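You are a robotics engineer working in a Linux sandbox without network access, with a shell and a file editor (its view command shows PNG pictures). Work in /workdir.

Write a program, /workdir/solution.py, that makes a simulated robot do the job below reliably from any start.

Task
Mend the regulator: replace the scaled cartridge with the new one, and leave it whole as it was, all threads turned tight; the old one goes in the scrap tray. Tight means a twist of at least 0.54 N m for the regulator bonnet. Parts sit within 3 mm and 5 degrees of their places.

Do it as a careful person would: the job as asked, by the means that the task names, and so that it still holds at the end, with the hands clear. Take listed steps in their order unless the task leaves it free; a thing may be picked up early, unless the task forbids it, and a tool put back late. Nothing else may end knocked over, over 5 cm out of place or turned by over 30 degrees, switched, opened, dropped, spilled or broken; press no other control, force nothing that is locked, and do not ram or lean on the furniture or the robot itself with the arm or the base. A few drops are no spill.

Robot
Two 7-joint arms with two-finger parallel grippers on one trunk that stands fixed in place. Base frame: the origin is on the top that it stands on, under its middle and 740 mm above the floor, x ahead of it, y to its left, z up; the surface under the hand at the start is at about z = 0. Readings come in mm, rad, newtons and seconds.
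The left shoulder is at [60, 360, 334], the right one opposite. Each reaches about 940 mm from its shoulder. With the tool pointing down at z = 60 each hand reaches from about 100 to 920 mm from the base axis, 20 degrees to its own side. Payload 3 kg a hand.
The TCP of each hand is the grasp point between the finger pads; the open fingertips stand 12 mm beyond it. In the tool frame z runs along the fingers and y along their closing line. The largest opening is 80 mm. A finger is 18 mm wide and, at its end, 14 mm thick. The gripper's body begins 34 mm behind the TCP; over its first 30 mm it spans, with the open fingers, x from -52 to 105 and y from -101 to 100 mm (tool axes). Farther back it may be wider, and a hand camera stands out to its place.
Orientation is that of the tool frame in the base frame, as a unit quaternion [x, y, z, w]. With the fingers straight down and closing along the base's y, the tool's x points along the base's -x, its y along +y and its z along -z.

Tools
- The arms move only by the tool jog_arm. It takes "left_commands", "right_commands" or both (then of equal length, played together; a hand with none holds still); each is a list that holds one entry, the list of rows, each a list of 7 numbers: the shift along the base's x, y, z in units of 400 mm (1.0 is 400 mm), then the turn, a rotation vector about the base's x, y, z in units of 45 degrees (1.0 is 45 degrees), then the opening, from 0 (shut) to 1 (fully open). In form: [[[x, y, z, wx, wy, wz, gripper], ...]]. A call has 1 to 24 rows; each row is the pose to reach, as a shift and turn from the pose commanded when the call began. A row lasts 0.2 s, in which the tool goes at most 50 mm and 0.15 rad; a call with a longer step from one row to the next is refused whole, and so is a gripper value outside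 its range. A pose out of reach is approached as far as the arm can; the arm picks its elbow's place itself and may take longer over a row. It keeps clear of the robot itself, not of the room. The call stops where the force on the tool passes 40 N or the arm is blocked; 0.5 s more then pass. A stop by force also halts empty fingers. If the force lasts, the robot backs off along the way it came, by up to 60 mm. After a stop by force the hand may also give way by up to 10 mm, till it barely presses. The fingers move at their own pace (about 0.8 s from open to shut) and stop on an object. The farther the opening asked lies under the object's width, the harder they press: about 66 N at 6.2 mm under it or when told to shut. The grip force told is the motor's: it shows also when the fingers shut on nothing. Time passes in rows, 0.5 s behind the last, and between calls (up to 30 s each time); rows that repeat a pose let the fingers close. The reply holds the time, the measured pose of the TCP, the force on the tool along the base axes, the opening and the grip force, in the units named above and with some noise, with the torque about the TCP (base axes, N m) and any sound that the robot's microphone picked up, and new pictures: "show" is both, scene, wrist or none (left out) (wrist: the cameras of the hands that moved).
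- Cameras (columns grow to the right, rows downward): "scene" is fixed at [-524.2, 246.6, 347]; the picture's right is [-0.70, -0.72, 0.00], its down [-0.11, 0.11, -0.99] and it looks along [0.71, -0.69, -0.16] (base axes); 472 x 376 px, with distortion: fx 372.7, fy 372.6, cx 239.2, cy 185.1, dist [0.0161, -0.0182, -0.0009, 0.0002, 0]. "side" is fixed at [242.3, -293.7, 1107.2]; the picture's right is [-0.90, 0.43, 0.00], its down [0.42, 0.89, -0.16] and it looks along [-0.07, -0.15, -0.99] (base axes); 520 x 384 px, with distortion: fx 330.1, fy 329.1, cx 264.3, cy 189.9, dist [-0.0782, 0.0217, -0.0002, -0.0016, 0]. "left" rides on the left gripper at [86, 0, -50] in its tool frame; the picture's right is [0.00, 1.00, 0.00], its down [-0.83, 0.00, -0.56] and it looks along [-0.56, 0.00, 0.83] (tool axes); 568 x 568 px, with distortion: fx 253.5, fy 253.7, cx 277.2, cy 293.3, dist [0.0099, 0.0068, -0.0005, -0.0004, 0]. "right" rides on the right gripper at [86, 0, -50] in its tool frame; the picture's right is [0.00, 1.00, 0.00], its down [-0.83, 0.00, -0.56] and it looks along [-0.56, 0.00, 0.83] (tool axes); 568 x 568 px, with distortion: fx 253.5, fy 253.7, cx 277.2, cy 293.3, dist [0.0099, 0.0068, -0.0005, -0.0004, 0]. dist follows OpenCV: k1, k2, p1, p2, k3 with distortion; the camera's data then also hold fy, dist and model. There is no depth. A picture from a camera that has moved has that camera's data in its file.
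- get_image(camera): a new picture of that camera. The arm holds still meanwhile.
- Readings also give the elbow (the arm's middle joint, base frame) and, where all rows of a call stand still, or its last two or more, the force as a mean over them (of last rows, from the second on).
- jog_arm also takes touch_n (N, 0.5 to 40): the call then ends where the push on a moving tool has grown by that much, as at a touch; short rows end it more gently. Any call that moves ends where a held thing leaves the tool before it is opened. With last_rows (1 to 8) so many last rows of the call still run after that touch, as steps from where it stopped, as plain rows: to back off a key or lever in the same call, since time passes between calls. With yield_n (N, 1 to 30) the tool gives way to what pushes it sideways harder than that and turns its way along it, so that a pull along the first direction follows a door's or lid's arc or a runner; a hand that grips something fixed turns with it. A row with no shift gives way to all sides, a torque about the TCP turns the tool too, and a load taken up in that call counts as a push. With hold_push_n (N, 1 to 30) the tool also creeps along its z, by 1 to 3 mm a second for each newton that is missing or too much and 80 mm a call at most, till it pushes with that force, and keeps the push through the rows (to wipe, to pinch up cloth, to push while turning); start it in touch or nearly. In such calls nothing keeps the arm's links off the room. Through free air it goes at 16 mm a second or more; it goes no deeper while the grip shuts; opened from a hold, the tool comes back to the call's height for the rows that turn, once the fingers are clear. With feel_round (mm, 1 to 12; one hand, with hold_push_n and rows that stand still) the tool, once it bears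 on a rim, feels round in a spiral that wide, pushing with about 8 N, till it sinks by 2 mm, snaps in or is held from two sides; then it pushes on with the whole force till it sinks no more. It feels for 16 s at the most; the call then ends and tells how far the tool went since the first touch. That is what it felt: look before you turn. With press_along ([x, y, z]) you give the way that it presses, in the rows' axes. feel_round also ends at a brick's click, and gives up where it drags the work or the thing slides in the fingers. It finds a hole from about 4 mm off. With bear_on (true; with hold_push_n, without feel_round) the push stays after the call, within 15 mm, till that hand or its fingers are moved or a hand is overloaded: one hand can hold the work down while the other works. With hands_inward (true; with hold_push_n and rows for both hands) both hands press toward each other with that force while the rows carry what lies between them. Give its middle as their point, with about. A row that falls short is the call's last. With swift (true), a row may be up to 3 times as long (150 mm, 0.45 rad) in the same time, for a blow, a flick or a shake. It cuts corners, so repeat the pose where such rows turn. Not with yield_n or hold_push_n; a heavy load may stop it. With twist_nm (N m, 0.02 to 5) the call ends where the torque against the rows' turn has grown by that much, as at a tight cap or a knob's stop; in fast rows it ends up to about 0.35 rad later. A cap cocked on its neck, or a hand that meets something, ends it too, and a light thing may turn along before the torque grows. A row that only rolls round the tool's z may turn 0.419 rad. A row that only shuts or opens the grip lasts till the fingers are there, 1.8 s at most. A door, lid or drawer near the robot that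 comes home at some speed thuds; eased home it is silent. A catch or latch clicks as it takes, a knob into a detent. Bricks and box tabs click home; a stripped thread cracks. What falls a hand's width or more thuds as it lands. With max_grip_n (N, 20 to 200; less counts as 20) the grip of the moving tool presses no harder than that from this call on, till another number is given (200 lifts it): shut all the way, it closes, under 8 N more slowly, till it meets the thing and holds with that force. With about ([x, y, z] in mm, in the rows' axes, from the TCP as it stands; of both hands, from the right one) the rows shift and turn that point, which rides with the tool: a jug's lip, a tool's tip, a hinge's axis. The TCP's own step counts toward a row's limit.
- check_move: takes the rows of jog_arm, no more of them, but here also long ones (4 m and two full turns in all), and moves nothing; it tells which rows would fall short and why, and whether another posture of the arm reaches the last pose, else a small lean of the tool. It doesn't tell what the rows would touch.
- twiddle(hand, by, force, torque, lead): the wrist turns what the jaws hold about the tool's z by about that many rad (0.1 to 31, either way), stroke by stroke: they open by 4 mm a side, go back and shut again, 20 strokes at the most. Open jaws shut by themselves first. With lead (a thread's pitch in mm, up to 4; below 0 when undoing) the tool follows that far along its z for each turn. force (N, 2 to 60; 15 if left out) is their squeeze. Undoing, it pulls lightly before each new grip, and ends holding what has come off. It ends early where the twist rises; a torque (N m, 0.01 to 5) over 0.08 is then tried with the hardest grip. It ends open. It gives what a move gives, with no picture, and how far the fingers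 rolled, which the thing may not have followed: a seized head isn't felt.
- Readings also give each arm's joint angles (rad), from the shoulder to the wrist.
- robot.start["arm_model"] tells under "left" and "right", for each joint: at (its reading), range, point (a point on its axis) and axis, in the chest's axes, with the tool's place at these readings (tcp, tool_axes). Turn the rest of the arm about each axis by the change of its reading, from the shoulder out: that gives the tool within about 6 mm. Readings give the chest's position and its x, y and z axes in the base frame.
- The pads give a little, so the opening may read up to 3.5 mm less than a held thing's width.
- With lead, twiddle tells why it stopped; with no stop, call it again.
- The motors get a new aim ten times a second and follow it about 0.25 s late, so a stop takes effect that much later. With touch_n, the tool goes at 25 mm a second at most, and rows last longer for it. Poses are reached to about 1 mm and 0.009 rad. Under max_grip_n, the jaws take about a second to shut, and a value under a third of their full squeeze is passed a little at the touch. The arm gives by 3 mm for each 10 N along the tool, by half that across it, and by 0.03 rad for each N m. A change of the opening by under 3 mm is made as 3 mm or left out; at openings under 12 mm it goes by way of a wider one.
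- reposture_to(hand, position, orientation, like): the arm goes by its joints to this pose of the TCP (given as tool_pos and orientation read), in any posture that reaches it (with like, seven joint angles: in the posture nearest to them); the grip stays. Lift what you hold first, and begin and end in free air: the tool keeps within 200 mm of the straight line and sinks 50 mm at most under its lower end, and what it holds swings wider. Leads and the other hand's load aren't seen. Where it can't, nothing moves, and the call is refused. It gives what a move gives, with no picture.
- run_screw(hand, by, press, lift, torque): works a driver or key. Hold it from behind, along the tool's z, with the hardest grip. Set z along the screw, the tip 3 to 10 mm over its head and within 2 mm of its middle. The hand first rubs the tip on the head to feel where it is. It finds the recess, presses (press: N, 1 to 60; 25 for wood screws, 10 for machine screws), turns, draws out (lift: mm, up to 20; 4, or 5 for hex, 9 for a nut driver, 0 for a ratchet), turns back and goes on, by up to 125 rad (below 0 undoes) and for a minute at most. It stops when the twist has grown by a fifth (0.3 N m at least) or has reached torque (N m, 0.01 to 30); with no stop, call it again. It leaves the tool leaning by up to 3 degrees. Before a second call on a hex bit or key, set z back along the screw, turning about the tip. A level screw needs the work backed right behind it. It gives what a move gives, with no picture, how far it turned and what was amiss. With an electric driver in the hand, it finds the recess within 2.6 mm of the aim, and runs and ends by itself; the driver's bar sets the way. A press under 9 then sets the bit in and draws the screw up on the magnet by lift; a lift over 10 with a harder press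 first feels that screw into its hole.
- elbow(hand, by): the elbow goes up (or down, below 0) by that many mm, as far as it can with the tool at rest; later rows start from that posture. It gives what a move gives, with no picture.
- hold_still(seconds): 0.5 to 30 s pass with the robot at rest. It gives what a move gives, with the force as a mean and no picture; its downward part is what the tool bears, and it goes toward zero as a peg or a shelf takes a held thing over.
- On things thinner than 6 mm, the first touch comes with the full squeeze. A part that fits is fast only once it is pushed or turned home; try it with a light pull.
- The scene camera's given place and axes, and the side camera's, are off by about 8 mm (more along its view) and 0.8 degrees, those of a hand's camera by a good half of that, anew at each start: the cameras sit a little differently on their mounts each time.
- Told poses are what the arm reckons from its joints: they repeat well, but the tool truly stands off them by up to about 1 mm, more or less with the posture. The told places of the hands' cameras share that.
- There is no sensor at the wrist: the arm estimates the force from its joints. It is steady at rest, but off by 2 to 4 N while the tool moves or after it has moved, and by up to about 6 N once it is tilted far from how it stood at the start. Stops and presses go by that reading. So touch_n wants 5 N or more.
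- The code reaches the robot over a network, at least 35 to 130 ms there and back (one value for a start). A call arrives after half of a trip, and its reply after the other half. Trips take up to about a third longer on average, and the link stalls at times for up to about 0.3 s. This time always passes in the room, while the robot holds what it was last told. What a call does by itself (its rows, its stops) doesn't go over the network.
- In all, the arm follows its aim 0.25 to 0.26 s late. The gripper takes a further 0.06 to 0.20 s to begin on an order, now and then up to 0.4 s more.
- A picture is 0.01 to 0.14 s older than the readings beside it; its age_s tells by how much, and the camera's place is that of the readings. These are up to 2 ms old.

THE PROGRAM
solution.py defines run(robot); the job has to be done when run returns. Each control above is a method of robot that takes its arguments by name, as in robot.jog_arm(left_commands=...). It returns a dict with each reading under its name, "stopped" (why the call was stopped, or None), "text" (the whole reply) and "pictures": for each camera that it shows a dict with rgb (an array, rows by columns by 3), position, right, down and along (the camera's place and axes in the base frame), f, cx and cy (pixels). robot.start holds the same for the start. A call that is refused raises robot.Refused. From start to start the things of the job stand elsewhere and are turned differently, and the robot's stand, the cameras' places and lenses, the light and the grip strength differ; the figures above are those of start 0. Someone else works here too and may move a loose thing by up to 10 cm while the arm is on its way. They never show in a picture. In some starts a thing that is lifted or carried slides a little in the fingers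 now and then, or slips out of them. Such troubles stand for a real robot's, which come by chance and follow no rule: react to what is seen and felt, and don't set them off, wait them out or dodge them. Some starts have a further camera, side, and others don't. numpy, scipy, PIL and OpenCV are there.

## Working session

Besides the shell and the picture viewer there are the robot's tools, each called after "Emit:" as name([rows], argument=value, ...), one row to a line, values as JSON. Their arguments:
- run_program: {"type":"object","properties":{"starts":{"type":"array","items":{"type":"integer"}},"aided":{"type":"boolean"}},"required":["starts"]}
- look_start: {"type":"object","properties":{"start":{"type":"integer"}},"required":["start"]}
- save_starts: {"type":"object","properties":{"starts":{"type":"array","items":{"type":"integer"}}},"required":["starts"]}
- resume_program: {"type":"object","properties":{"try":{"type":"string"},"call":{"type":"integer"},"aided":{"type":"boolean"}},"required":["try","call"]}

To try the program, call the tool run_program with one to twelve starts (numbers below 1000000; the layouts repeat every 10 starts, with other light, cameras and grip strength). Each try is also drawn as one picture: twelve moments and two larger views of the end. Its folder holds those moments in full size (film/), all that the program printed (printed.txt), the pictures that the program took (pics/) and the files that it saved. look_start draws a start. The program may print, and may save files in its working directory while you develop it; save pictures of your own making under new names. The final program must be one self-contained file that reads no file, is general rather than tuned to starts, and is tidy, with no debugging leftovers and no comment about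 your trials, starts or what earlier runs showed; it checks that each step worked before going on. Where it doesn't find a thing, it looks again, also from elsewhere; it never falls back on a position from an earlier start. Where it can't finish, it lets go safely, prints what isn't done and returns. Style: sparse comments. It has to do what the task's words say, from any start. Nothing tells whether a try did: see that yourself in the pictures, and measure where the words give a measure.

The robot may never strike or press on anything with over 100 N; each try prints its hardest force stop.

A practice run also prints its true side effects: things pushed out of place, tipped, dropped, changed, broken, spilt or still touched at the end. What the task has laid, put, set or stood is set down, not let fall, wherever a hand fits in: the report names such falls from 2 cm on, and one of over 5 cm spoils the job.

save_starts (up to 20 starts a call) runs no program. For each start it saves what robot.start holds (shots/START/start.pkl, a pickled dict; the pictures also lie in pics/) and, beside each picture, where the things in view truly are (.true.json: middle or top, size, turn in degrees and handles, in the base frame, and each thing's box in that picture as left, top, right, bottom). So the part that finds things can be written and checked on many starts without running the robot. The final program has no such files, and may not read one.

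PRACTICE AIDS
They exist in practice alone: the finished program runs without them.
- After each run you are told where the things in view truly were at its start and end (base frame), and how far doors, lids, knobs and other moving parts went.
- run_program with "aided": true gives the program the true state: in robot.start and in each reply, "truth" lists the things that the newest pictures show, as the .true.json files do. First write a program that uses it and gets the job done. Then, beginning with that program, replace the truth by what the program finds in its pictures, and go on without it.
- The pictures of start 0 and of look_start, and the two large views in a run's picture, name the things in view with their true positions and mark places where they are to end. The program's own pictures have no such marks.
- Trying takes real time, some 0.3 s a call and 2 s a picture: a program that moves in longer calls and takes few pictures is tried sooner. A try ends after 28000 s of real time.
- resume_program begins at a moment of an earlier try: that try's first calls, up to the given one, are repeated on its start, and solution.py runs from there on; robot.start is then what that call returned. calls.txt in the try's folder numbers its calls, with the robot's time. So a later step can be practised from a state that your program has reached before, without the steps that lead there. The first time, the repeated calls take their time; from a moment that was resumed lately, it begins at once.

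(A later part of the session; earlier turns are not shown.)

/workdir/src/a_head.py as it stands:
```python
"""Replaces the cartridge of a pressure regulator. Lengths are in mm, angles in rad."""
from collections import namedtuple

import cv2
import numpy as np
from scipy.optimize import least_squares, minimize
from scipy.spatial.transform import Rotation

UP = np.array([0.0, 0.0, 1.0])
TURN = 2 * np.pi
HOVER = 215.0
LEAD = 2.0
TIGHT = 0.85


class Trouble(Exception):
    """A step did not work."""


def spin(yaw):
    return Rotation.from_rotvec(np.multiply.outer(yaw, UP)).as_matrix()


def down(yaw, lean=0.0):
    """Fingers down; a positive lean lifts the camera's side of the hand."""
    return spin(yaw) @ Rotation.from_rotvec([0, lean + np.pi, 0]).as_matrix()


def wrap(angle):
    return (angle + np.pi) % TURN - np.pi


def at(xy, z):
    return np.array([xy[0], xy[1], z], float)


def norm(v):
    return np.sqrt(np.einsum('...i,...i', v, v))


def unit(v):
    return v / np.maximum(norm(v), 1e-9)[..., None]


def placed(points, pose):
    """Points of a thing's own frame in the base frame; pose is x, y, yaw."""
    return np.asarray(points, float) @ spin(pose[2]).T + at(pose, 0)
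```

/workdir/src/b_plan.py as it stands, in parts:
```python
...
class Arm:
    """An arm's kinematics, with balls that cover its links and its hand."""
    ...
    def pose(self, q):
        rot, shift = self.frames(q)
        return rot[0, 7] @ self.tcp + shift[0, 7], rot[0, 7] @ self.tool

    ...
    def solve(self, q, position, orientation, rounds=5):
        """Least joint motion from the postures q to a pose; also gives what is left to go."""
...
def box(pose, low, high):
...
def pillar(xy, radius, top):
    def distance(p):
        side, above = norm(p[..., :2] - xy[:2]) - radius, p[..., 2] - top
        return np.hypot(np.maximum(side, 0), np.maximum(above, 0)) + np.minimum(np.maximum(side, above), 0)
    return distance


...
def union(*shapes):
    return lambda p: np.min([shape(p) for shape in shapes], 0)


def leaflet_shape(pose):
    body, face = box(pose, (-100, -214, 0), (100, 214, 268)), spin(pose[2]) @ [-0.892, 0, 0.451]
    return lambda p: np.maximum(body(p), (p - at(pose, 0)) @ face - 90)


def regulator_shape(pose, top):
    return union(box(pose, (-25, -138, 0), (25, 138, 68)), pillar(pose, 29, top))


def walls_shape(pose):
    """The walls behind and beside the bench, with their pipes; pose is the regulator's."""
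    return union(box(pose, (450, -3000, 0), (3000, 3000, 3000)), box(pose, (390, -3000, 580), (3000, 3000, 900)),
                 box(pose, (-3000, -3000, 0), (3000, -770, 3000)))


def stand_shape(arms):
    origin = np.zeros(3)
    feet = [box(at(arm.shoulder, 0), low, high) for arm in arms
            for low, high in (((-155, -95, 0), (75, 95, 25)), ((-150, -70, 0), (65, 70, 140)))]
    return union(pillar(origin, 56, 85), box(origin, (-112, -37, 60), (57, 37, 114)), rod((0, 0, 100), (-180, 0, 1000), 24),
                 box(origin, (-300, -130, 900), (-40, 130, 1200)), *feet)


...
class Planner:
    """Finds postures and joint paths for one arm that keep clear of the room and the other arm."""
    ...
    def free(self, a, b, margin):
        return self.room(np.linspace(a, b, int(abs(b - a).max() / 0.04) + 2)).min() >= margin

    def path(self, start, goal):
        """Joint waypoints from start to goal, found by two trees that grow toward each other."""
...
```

```bash
cd /workdir && cat > src/c_hand.py <<'E'

# Moving a hand

class Lost(Trouble):
    """The held part has left the fingers."""


class Hand:
    """One arm with its gripper and camera; readings is shared by both and always holds the latest reply."""

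    def __init__(self, robot, name, readings):
        self.robot, self.name, self.readings = robot, name, readings
        self.arm = Arm(robot.start, name)
        self.opening = self.gap
        self.part = None
        self.mount = np.zeros(6)
        self.calibrated = False
        self.rest = None

    def read(self, key):
        return np.array(self.readings[f'{self.name}_{key}'], float)

    pos = property(lambda self: self.read('tool_pos'))
    rot = property(lambda self: Rotation.from_quat(self.read('orientation')).as_matrix())
    yaw = property(lambda self: np.arctan2(-self.rot[0, 1], self.rot[1, 1]))
    q = property(lambda self: self.read('joint angles'))
    gap = property(lambda self: float(self.read('finger_gap')))
    force = property(lambda self: self.read('force'))
    twist = property(lambda self: self.read('ft_torque')[2])

    def call(self, control, **arguments):
        try:
            reply = getattr(self.robot, control)(**arguments)
        except self.robot.Refused as refusal:
            raise Trouble(f'a move was refused ({refusal})')
        self.readings.update(reply)
        if self.part and self.gap < self.part.width - 6:
            part, self.part = self.part, None
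            raise Lost(f'the {part.name} slipped out of the fingers')
        return reply['stopped']

    def jog(self, shifts, turns=None, **options):
        """Rows of shifts and turns from the pose last commanded; gives the reason of a stop, if any."""
        turns = np.zeros_like(shifts) if turns is None else turns
        rows = [[*map(float, np.divide(shift, 400)), *map(float, np.divide(turn, np.pi / 4)), self.opening / 80]
                for shift, turn in zip(shifts, turns)]
        return self.call('jog_arm', **{f'{self.name}_commands': [rows]}, **options)

    def shift(self, by, turn=(0, 0, 0), step=35.0, turn_step=0.13, **options):
        count = int(max(norm(np.array(by, float)) / step, norm(np.array(turn, float)) / turn_step)) + 1
        for first in range(0, count, 22):
            shares = np.arange(1, min(22, count - first) + 1) / count
            shares = np.append(shares, shares[-1])
            stopped = self.jog(np.outer(shares, by), np.outer(shares, turn), **options)
            if stopped:
                return stopped
        return None

    def toward(self, position, orientation, **options):
        return self.shift(position - self.pos, Rotation.from_matrix(orientation @ self.rot.T).as_rotvec(), **options)

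    def go(self, position, orientation, within=2.5, **options):
        """A straight move through free air."""
        for _ in range(4):
            stopped = self.toward(position, orientation, **options)
            if stopped:
                raise Trouble(f'the {self.name} hand was stopped on its way ({stopped})')
            if norm(position - self.pos) < within:
                return
        if norm(position - self.pos) > 3:
            raise Trouble(f'the {self.name} hand did not reach its aim')

    def feel(self, position, orientation, force=6.0, step=4.0):
        """Moves until something is touched twice at the same place; False if the way was free."""
        last = None
        for _ in range(6):
            if not self.toward(position, orientation, step=step, touch_n=force):
                return False
            if last is not None and norm(self.pos - last) < 1.2:
                break
            last, step = self.pos, 1.5
            self.shift(2.5 * unit(self.pos - position))
        return True

    def set_opening(self, opening):
        self.opening = float(min(opening, 80))
        if opening:
            self.part = None
        self.jog(np.zeros((3, 3)))

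    def grip(self, part):
        self.set_opening(0)
        if abs(self.gap - part.width) > 3:
            self.set_opening(part.opening)
            raise Trouble(f'the fingers did not find the {part.name}')
        self.part = part

    def travel(self, planner, goal):
        """Goes by the joints along a planned path, and plans again where the arm has strayed from it."""
        for _ in range(4):
            if self.follow(planner, planner.path(self.q, goal)):
                return
        raise Trouble(f'the {self.name} arm did not keep to its path')

    def follow(self, planner, path):
        last = self.q
        for corner in path:
            count = int(max(abs(corner - last)[:6].max() / 0.6, abs(corner - last)[6] / 1.2)) + 1
            for q in np.linspace(last, corner, count + 1)[1:]:
                position, orientation = self.arm.pose(q)
                stopped = self.call('reposture_to', hand=self.name, position=position.tolist(), like=q.tolist(),
                                    orientation=Rotation.from_matrix(orientation).as_quat().tolist())
                if stopped:
                    raise Trouble(f'the {self.name} arm was stopped on its way ({stopped})')
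                if abs(self.q - q).max() > 0.35:
                    return False
            last = corner
        return True

    def picture(self):
        return View(self.robot.get_image(camera=self.name)['pictures'][self.name], self)

E
cat > src/e_job.py <<'E'

# The job

class Job:
    def __init__(self, robot):
        self.robot = robot
        readings = dict(robot.start)
        self.hands = [Hand(robot, name, readings) for name in ('right', 'left')]
        self.shapes = {'stand': stand_shape([hand.arm for hand in self.hands])}
        self.eyes = Eyes(self)
        self.regulator = self.tray = None
        self.places = {}
        self.main = self.strokes = self.axis = None

    def other(self, hand):
        return self.hands[hand is self.hands[0]]

    def planner(self, hand, other_at_rest=False):
        other = self.other(hand)
        return Planner(hand.arm, self.shapes, (other.arm, other.rest if other_at_rest else other.q), bool(hand.part))

    def note(self, part, xy):
        """Records where a part stands on the bench; None when it has been taken from there."""
        self.places[part] = xy
        self.shapes.pop(part.name, None)
        if xy is not None:
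            self.shapes[part.name] = pillar(xy, part.radius, part.height)

    def note_regulator(self, top):
        self.shapes['regulator'] = regulator_shape(self.regulator, top)

    def note_tray(self, pose):
        self.tray = pose
        self.shapes['tray'] = box(pose, (-66, -51, 0), (66, 51, 26))

    def choose_rest(self, hand):
        planner, best = self.planner(hand), -np.inf
        for angle in (1.0, 0.6, 0.2, -0.2):
            position = at(hand.arm.shoulder, 440) + spin(angle * np.sign(hand.arm.shoulder[1])) @ [390, 0, 0]
            _, room, q = planner.best(hand.q, position, down, lambda q, yaw: (planner.room(q), q), 40)
            merit = min(room, 40) + min(norm(position[:2] - self.regulator[:2]), 600) / 20
            if merit > best:
                hand.rest, best = q, merit

    def retire(self, hand):
        if abs(hand.q - hand.rest).max() > 0.35:
            hand.travel(self.planner(hand), hand.rest)

    def station(self, hand, xy, z, touch, lean=0.0, sweep=0.0, near=None):
        return self.planner(hand, True).station(hand.q if near is None else near, xy, z, touch, lean, sweep)

    def visit(self, hand, station):
        if station.room < 3:
            raise Trouble('a place is out of the clear reach of the arm')
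        self.retire(self.other(hand))
        hand.travel(self.planner(hand), station.q)

    def descend(self, hand, station, xy, z, touch, yaw=None):
        """Goes from over a station down to z, if the arm stays clear on the way."""
        orientation = down(station.yaw if yaw is None else yaw, station.lean)
        way = [(position, orientation) for position in np.linspace(hand.pos, at(xy, z), 5)]
        if self.planner(hand).follow(hand.q, way, touch)[0][0] < 0:
            raise Trouble('the way down is not clear')
        hand.go(at(xy, z), orientation, within=0.6)

    def rise(self, hand):
        hand.go(at(hand.pos, max(hand.pos[2], HOVER)), hand.rot)

    def choose_main(self):
        """The arm and the stroke that turn the bonnet best."""
        for sweep, needed in ((2.6, 25), (1.8, 20), (1.2, 14), (0.8, 8), (0.5, 3)):
            options = [(self.station(hand, self.regulator, BONNET.seat + BONNET.hold, ['regulator'], sweep=sweep), hand) for hand in self.hands]
            self.strokes, self.main = max(options, key=lambda option: min(option[0].room, 45))
            if self.strokes.room >= needed:
                return
        raise Trouble('neither arm can turn the bonnet')

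    def choose_carrier(self, *ends):
        """The arm and the lean that serve both ends of a transfer; each end is its places, height and neighbour."""
        best = (-np.inf,)
        for lean in (0.0, 0.25, -0.35, 0.45):
            for hand in (self.main, self.other(self.main)):
                stations = []
                for places, z, touch in ends:
                    options = []
                    for xy in places:
                        options.append(self.station(hand, xy, z, touch, lean, near=stations[0].q if stations else None))
                        if options[-1].room > 25:
                            break
                    stations.append(max(options, key=lambda station: station.room))
                    if stations[-1].room < 0:
                        break
                room = min(station.room for station in stations)
                if room > 20:
                    return hand, stations
                if room > best[0]:
                    best = room, hand, stations
        return best[1:] if best[0] > 5 else None

    def choose_spot(self, part, hands):
        """A free place on the mat near the regulator where these hands can set a part down."""
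        spots = self.eyes.free_spots(self.regulator)
        taken = [xy for xy in self.places.values() if xy is not None] + [self.tray[:2]]
        spots = [xy for xy in spots if min(norm(xy - other) for other in taken) > 135]
        near_things = union(*self.shapes.values())
        spots.sort(key=lambda xy: norm(xy - self.regulator[:2]) / 3 - min(near_things(at(xy, 110)), 130))
        tried = []
        for xy in spots:
            if len(tried) < 14 and all(norm(xy - station.xy) > 45 for station in tried):
                tried.append(min((self.station(hand, xy, part.hold, []) for hand in hands), key=lambda station: station.room))
                if tried[-1].room > 22:
                    break
        if not tried:
            raise Trouble(f'no free place for the {part.name}')
        return max(tried, key=lambda station: station.room).xy

    def set_down(self, hand, station, floor=0.0, touch=()):
        part, orientation = hand.part, down(station.yaw, station.lean)
        self.descend(hand, station, station.xy, floor + part.hold + 25, touch)
        if not hand.feel(at(station.xy, floor + part.hold - 14), orientation):
            raise Trouble(f'the {part.name} did not meet the bench')
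        xy = hand.pos[:2]
        hand.set_opening(part.opening)
        self.note(part, xy)
        self.rise(hand)

    def park(self, hand, xy):
        station = self.station(hand, xy, hand.part.hold, [])
        self.visit(hand, station)
        self.set_down(hand, station)

    def pick(self, hand, part, station):
        """Takes a part from the bench, wherever it is seen to stand by now."""
        hand.set_opening(part.opening)
        for _ in range(6):
            self.visit(hand, station)
            xy = self.eyes.locate(hand, part, station.xy)
            if norm(xy - station.xy) < 15:
                self.descend(hand, station, xy, part.height + 35, [part.name])
                xy = self.eyes.locate(hand, part, xy)
            self.note(part, xy)
            if norm(xy - station.xy) < 15:
                break
            self.rise(hand)
            station = self.station(hand, xy, part.hold, [part.name], station.lean)
        else:
            raise Trouble(f'the {part.name} does not stay where it is seen')
        orientation = down(station.yaw, station.lean)
        hand.go(at(xy, part.height + 20), orientation, within=0.6)
        if hand.feel(at(xy, part.hold + 4 * abs(station.lean)), orientation, 8):
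            raise Trouble(f'the fingers met something over the {part.name}')
        hand.go(at(xy, part.hold + 4 * abs(station.lean)), orientation, within=0.5)
        hand.grip(part)
        self.note(part, None)
        self.rise(hand)

    def reach_into_regulator(self, hand, part, station, yaw=None):
        hand.set_opening(part.opening)
        self.visit(hand, station)
        if not hand.calibrated:
            self.eyes.calibrate(hand, station)
        z = part.seat + part.hold + 4 * abs(station.lean)
        self.descend(hand, station, self.axis, part.seat + part.height + 22, ['regulator'])
        if hand.feel(at(self.axis, z), down(station.yaw, station.lean), 8):
            raise Trouble(f'the fingers met something over the {part.name}')
        hand.go(at(self.axis, z), down(station.yaw, station.lean), within=0.5)

    def swing(self, hand, yaw, z):
        """Turns the open hand round the bonnet."""
        turn = wrap(yaw - self.strokes.yaw) - wrap(hand.yaw - self.strokes.yaw)
        if hand.shift((0, 0, 0), turn * UP, turn_step=0.3):
            raise Trouble('the hand met something while turning')
        hand.go(at(self.axis, z), down(yaw), within=0.5)

    def unscrew(self):
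        hand, strokes = self.main, self.strokes
        self.reach_into_regulator(hand, BONNET, strokes)
        z, grips = hand.pos[2], []
        for yaw in (0.5, -0.5):
            self.swing(hand, strokes.yaw + yaw * min(strokes.sweep, 1.6), z)
            hand.grip(BONNET)
            grips.append((hand.rot[:2, 1], hand.pos[:2]))
            hand.set_opening(BONNET.opening)
        for stroke in range(int(6 * TURN / strokes.sweep)):
            self.centre(grips)
            self.swing(hand, strokes.yaw - strokes.sweep / 2, z)
            hand.grip(BONNET)
            grips.append((hand.rot[:2, 1], hand.pos[:2]))
            lift = LEAD * strokes.sweep / TURN
            if hand.shift((lift + 1.5) * UP, strokes.sweep * UP, turn_step=0.25 if stroke else 0.1):
                raise Trouble('the bonnet does not turn')
            grips.append((hand.rot[:2, 1], hand.pos[:2]))
            z += lift
            if (stroke + 1) * strokes.sweep > 2 * TURN and not hand.shift(12 * UP, step=1.5, touch_n=7):
                self.swing_up(hand)
                return
            hand.set_opening(BONNET.opening)
        raise Trouble('the bonnet does not come off')

    def swing_up(self, hand):
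        self.rise(hand)
        self.note_regulator(SPRING.seat + SPRING.height)

    def centre(self, grips):
        """Shut fingers stand evenly about the bonnet, which tells where its axis is along their closing line."""
        lines = np.array([line for line, _ in grips])
        offsets = np.array([line @ (xy - self.axis) for line, xy in grips])
        self.axis = self.axis + np.linalg.solve(lines.T @ lines + 0.02 * np.eye(2), lines.T @ offsets)

    def lift_spring(self):
        hand = self.main
        self.reach_into_regulator(hand, SPRING, self.station(hand, self.axis, SPRING.seat + SPRING.hold, ['regulator']))
        hand.grip(SPRING)
        self.rise(hand)
        self.note_regulator(OLD.seat + OLD.height)

    def tray_places(self):
        return placed([(0, 0, 0), (28, 0, 0), (-28, 0, 0), (0, 14, 0), (0, -14, 0)], self.tray)[:, :2]

    def scrap_old(self):
        choice = self.choose_carrier(([self.axis], OLD.seat + OLD.hold, ['regulator']), (self.tray_places(), 4 + OLD.hold, ['tray']))
        hand, (source, goal) = choice
        self.reach_into_regulator(hand, OLD, source)
        hand.grip(OLD)
        if hand.shift(50 * UP, step=3):
            raise Trouble('the old cartridge does not come out')
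        self.rise(hand)
        self.note_regulator(78)
        self.visit(hand, goal)
        self.eyes.locate_tray(hand, self.tray)
        self.set_down(hand, goal, 4, ['tray'])

    def fit(self, hand, station, blocked, seated, yaw=None, force=6.0):
        """Lowers the held part until its foot is at the height seated; where it lands at blocked, feels round."""
        part = hand.part
        orientation = down(station.yaw if yaw is None else yaw, station.lean)
        self.descend(hand, station, self.axis, blocked + part.hold + 14, ['regulator'], yaw)
        for offset in SEARCH:
            xy = self.axis + offset
            hand.go(at(xy, hand.pos[2]), orientation, within=0.5)
            hand.feel(at(xy, seated + part.hold - 8), orientation, force, 2.5)
            if hand.pos[2] - part.hold < (blocked + seated) / 2:
                return
            hand.shift(4 * UP)
        raise Trouble(f'the {part.name} does not go in')

    def fit_new(self):
        hand, (source, goal) = self.choose_carrier(([self.places[NEW]], NEW.hold, [NEW.name]), ([self.axis], NEW.seat + NEW.hold, ['regulator']))
        if not hand.calibrated:
            self.visit(hand, goal)
            self.eyes.calibrate(hand, goal)
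        self.pick(hand, NEW, source)
        self.visit(hand, goal)
        self.fit(hand, goal, 74, NEW.seat, force=28)
        hand.set_opening(NEW.opening)
        self.rise(hand)
        self.note_regulator(NEW.seat + NEW.height)

    def fit_spring(self):
        hand = self.main
        self.pick(hand, SPRING, self.station(hand, self.places[SPRING], SPRING.hold, [SPRING.name]))
        station = self.station(hand, self.axis, SPRING.seat + SPRING.hold, ['regulator'])
        self.visit(hand, station)
        self.fit(hand, station, 93, SPRING.seat)
        hand.set_opening(SPRING.opening)
        self.rise(hand)
        self.note_regulator(SPRING.seat + SPRING.height)

    def fit_bonnet(self):
        hand, strokes = self.main, self.strokes
        self.pick(hand, BONNET, self.station(hand, self.places[BONNET], BONNET.hold, [BONNET.name]))
        self.visit(hand, strokes)
        self.fit(hand, strokes, 89, 71)
        self.note_regulator(BONNET.seat + BONNET.height + 6)

    def screw_on(self):
        hand, strokes = self.main, self.strokes
        z = hand.pos[2]
        for _ in range(int(6 * TURN / strokes.sweep)):
            slack = hand.twist
            turn = wrap(hand.yaw - strokes.yaw) + strokes.sweep / 2
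            before = hand.yaw
            stopped = hand.shift(-(LEAD * turn / TURN + 0.7) * UP, -turn * UP, turn_step=0.16, twist_nm=0.3)
            while stopped and hand.twist - slack < TIGHT and wrap(hand.yaw - strokes.yaw) > -strokes.sweep / 2:
                hand.shift((0, 0, 0), -0.04 * UP)
            tight = hand.twist - slack >= TIGHT
            z -= LEAD * ((before - hand.yaw + 0.2) % TURN - 0.2) / TURN
            hand.set_opening(BONNET.opening)
            if tight:
                self.rise(hand)
                return
            self.swing(hand, strokes.yaw + strokes.sweep / 2, z)
            hand.grip(BONNET)
        raise Trouble('the bonnet does not get tight')

    def run(self):
        self.eyes.survey()
        self.axis = self.regulator[:2]
        for hand in self.hands:
            self.choose_rest(hand)
        self.choose_main()
        self.retire(self.other(self.main))
        spot = self.choose_spot(BONNET, [self.main])
        self.unscrew()
        self.park(self.main, spot)
        spot = self.choose_spot(SPRING, [self.main])
        self.lift_spring()
        self.park(self.main, spot)
        self.scrap_old()
        self.fit_new()
        self.fit_spring()
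        self.fit_bonnet()
        self.screw_on()
        self.retire(self.main)


def run(robot):
    Job(robot).run()
E
cat >> src/a_head.py <<'E'

# width and opening are the fingers'; hold is the grip's height over the foot; seat is the foot's height in the regulator.
Part = namedtuple('Part', 'name radius height width opening hold seat')
BONNET = Part('bonnet', 27, 82, 33.8, 54, 55, 65)
SPRING = Part('spring', 12, 42, 24.3, 48, 33, 78)
OLD = Part('old cartridge', 20, 56, 14.5, 44, 53.5, 38)
NEW = OLD._replace(name='new cartridge')
SEARCH = [np.array([np.cos(a), np.sin(a)]) * r for r, n in ((0, 1), (1.6, 6), (3.2, 12), (4.8, 16)) for a in np.arange(n) * TURN / n]

E
cat > dev/truth_eyes.py <<'E'

class View:
    def __init__(self, pic, hand=None): self.pic = pic
TN = {'bonnet': 'regulator bonnet', 'spring': 'regulator spring', 'old cartridge': 'scaled cartridge', 'new cartridge': 'new cartridge'}
class Eyes:
    def __init__(self, job): self.job = job
    def true(self, name):
        for k, t in SEEN.items():
            if name in k: return t
    def survey(self):
        job = self.job
        for hand in job.hands:
            way = 1 if hand.name == 'right' else -1
            hand.go(at(hand.pos - [max(0, min(60, hand.pos[0] - 420)), 0, 0], 440), down(0))
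            for yaw in (0.5, 1.0):
                hand.shift((0,0,0), way*np.pi/2*UP, turn_step=0.3)
                hand.picture()
        b = self.true('bonnet')['centre']; L = self.true('leaflet'); tr = self.true('tray')
        L = L or dict(centre=[-170,-50], yaw=90)
        job.regulator = np.array([b[0], b[1], 0 if L['centre'][0] > b[0] else np.pi])
        job.note_regulator(147); job.shapes['walls'] = walls_shape(job.regulator)
        job.shapes['leaflet'] = leaflet_shape(np.array([*L['centre'][:2], np.radians(L['yaw']+90)]))
        job.note_tray(np.array([*tr['top'][:2], np.radians(tr['yaw'])]))
        job.note(NEW, np.array(self.true('new cartridge')['centre'][:2]))
        self.span = np.array(self.true('tool rest')['centre'][:2]) if self.true('tool rest') else np.array([2000, 0.])
    def calibrate(self, hand, station):
        if not hand.part: hand.set_opening(80)
        for t in (-0.5, 0.5, 0):
            hand.go(at(station.xy, HOVER), down(station.yaw + t*min(station.sweep, 2.0), station.lean)); hand.picture()
            if not station.sweep: break
        hand.set_opening(54)
        hand.calibrated = True
    def locate(self, hand, part, xy):
        hand.picture()
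        return np.array(self.true(part.name)['centre'][:2], float)
    def locate_tray(self, hand, pose):
        hand.picture()
    def free_spots(self, reg):
        g = np.mgrid[-300:301:20, -400:401:20].reshape(2, -1).T
        g = g[(abs(g[:,0]) > 110) | (abs(g[:,1]) > 200)]
        P = placed(np.c_[g, 0*g[:,0]], reg)[:, :2]
        return [p for p in P if norm(p - self.span) > 150]
E
cat > dev/hooks.py <<'E'

# ---------------- development hooks ----------------
import pickle as _pk, time as _tm, traceback as _tb, inspect as _in
np.set_printoptions(precision=2, suppress=True, linewidth=220)
SEEN = {}
class Spy:
    def __init__(s, robot):
        s._r = robot; s.start = robot.start; s.Refused = robot.Refused; s.n = 0; s.k = 0; s.last = dict(robot.start); s.t0 = _tm.process_time()
        s.see(robot.start)
        _pk.dump(robot.start, open('p00_start.pkl', 'wb'))
    def see(s, r):
        t = r.get('truth') or []
        for x in (t['things'] if isinstance(t, dict) else t): SEEN[x['name']] = x
    def __getattr__(s, name):
        def f(**kw):
            s.n += 1
            who = '>'.join(fr.function for fr in reversed(_in.stack(0)[1:9]) if fr.function not in ('call', 'jog', 'run', 'shift', 'toward', '<module>', 'f', '_run', 'main', 'follow', 'attempt'))
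            cpu = _tm.process_time() - s.t0
            try: r = getattr(s._r, name)(**kw)
            except Exception as e:
                print(s.n, who, 'REFUSED', e); raise
            s.t0 = _tm.process_time()
            s.see(r)
            if name == 'get_image':
                s.k += 1
                _pk.dump({'pic': r['pictures'][kw['camera']], 'cam': kw['camera'], 'read': {k: v for k, v in s.last.items() if k not in ('pictures', 'truth')}, 'truth': r.get('truth'), 'who': who}, open('p%02d.pkl' % s.k, 'wb'))
                print(s.n, who, 'PIC p%02d' % s.k); return r
            s.last.update(r)
            h = kw.get('hand') or ('left' if 'left_commands' in kw else 'right')
            R = Rotation.from_quat(r[h+'_orientation']).as_matrix()
            extra = [x for x in r['text'].split('\n') if x and not x.startswith(('left_', 'right_', 'chest', 'clock'))]
            dev = ' dev %.2f' % abs(np.array(r[h+'_joint angles']) - kw['like']).max() if 'like' in kw else ''
            held = ''
            if r[h+'_finger_force'] > 10 and r.get('truth'):
                for k, t in SEEN.items():
                    if 'centre' in t and ('cartridge' in k or 'regulator' in k):
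                        d = np.array(t['centre']) - r[h+'_tool_pos']
                        if norm(d) < 32 and t in r['truth']: held += ' [%s %s t%s]' % (k[-9:], np.round(d @ R, 0), t.get('tilt'))
            print(s.n, who[-40:], h[0], 't%.0f' % r['clock'], 'cpu%.1f' % cpu if cpu > 1 else '', r[h+'_tool_pos'], 'y%.1f' % np.degrees(np.arctan2(-R[0,1], R[1,1])), 'F', r[h+'_force'], 'Tz', r[h+'_ft_torque'][2], 'g', r[h+'_finger_gap'], dev, held, ('STOP ' + str(r['stopped'])[:90]) if r['stopped'] else '', [e[:160] for e in extra if not r['stopped'] or str(r['stopped'])[:20] not in e] or '')
            return r
        return f
_run = run
def run(robot):
    try: _run(Spy(robot))
    except Exception: print(_tb.format_exc())
E
cat > dev/build.sh <<'E'
#!/bin/bash
cd /workdir
case $1 in
 truth) cat src/a_head.py src/b_plan.py src/c_hand.py dev/truth_eyes.py src/e_job.py dev/hooks.py > solution.py;;
 dev) cat src/a_head.py src/b_plan.py src/c_hand.py src/d_*.py src/e_job.py dev/hooks.py $2 > solution.py;;
 final) cat src/a_head.py src/b_plan.py src/c_hand.py src/d_*.py src/e_job.py > solution.py;;
esac
python3 -m py_compile solution.py
E
chmod +x dev/build.sh; dev/build.sh truth; grep -h -o '"name": "[a-z ]*"' -r shots/*/pics/*.true.json | sort | uniq -c; grep -i -m5 "cartridge" runs/006_start3/printed.txt
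```

```text
     64 "name": "bonnet spanner"
     12 "name": "diaphragm box"
     72 "name": "leaflet"
     80 "name": "new cartridge"
     80 "name": "regulator bonnet"
     88 "name": "scrap tray"
     56 "name": "tool rest"
   TRUE scaled cartridge ([301.0, 50.0, 66.0], -90.0, 0, [38.0, 94.0])
   TRUE scaled cartridge ([301.0, 50.0, 66.0], -90.0, 0, [38.0, 94.0])
   TRUE scaled cartridge ([301.0, 50.0, 66.0], -90.0, 0, [38.0, 94.0])
   TRUE scaled cartridge ([301.0, 50.0, 78.0], -90.0, 0, [50.0, 106.0])
   TRUE scaled cartridge ([301.0, 50.0, 132.0], -90.0, 0, [104.0, 160.0])
```

Emit:
run_program(starts=[0], aided=true)

```text
start 0: the program ran to its end; ended at 465 s after 290 calls; force stops 0; side effects: none; picture: runs/009_start0/film.png
truly, at the start (base frame, mm): new cartridge middle [287.0, -401.0, 28.0], turned -56.0 degrees; regulator bonnet middle [251.0, -200.0, 106.0], turned -90.0 degrees; scrap tray top [32.0, -604.0, 4.0], turned -87.0 degrees; bonnet spanner middle [238.0, -567.0, 22.0], turned -3.0 degrees; leaflet middle [517.0, -283.0, 133.0], turned -71.0 degrees; tool rest middle [238.0, -567.0, 10.0], turned -3.0 degrees
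truly, at the end (base frame, mm): new cartridge middle [251.0, -200.0, 66.0], turned -17.0 degrees; regulator bonnet middle [251.0, -200.0, 106.0], turned -69.0 degrees; scaled cartridge middle [32.0, -604.0, 32.0], turned 129.0 degrees; scrap tray top [32.0, -604.0, 4.0], turned -87.0 degrees; bonnet spanner middle [238.0, -567.0, 22.0], turned -3.0 degrees
 turn about the tool's z of: [2.967, -3.84]"]
276 screw_on>swing>go l t446  [251.8, -199.6, 121.1] y-140.5 F [-0.5, -0.7, -1.4] Tz -0.11 g 53.9    ["left joints allow a turn about the tool's z of: [2.967, -3.84]"]
277 screw_on>swing>go l t447  [250.9, -199.6, 122.4] y-140.5 F [-0.2, -1.0, -0.7] Tz -0.01 g 53.9    ["left joints allow a turn about the tool's z of: [2.967, -3.84]"]
278 screw_on>swing>go l t448  [251.7, -200.0, 121.3] y-140.5 F [-0.2, -1.0, -0.3] Tz 0.05 g 53.9    ["left joints allow a turn about the tool's z of: [2.967, -3.84]"]
279 screw_on>swing>go l t449  [251.1, -199.4, 122.4] y-140.5 F [-0.2, -0.9, -1.0] Tz -0.02 g 53.9    ["left joints allow a turn about the tool's z of: [2.967, -3.84]"]
280 screw_on>grip>set_opening l t450  [251.3, -199.5, 122.4] y-140.4 F [0.7, -1.8, -0.9] Tz 0.01 g 34.1   [or bonnet [-1.  0. 16.] t0]  ["left joints allow a turn about the tool's z of: [2.967, -3.84]"]
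281 screw_on l t453  [251.3, -199.2, 121.8] y111.2 F [0.1, -1.1, 0.8] Tz -0.26 g 33.8   [or bonnet [ 1.  1. 16.] t0] STOP stopped in row 14 (left hand): the torque grew by the amount asked; the commanded pose is  ["left joints allow a turn about the tool's z of: [1.222, -5.585]"]
282 screw_on l t454  [251.3, -199.2, 121.8] y110.7 F [-1.1, -1.3, 0.4] Tz 0.68 g 33.8   [or bonnet [ 1.  1. 16.] t0]  ["left joints allow a turn about the tool's z of: [1.047, -5.76]"]
283 screw_on l t455  [251.3, -199.2, 121.8] y108.3 F [-1.1, -1.0, -0.4] Tz 0.69 g 33.8   [or bonnet [ 1.  1. 16.] t0]  ["left joints allow a turn about the tool's z of: [1.047, -5.76]"]
284 screw_on l t456  [251.3, -199.2, 121.8] y106.3 F [-1.1, -0.7, -0.2] Tz 0.86 g 33.8   [or bonnet [ 1.  1. 16.] t0]  ["left joints allow a turn about the tool's z of: [1.047, -5.76]"]
285 screw_on>set_opening l t458  [251.3, -199.2, 121.7] y104.6 F [-0.3, -0.4, -0.1] Tz -0.06 g 53.9    ["left joints allow a turn about the tool's z of: [1.047, -5.76]"]
286 screw_on>rise>go l t459  [251.1, -199.3, 214.9] y104.7 F [-0.3, 0.8, 0.7] Tz 0.03 g 53.9    ["left joints allow a turn about the tool's z of: [1.047, -5.236]"]
287 retire>travel l t460  [412.3, -30.6, 320.0] y134.1 F [0.8, 0.0, -0.2] Tz 0.1 g 53.9  dev 0.01   
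288 retire>travel l t462  [419.7, 129.4, 459.9] y161.4 F [-0.2, 0.0, 0.9] Tz 0.04 g 53.9  dev 0.04   
289 retire>travel l t463  [454.7, 449.3, 461.4] y-135.9 F [0.6, 0.1, 0.6] Tz -0.03 g 53.9  dev 0.04   
290 retire>travel l t465  [270.1, 688.4, 439.2] y-76.6 F [-0.3, 0.2, 0.1] Tz 0.03 g 53.9  dev 0.00
```

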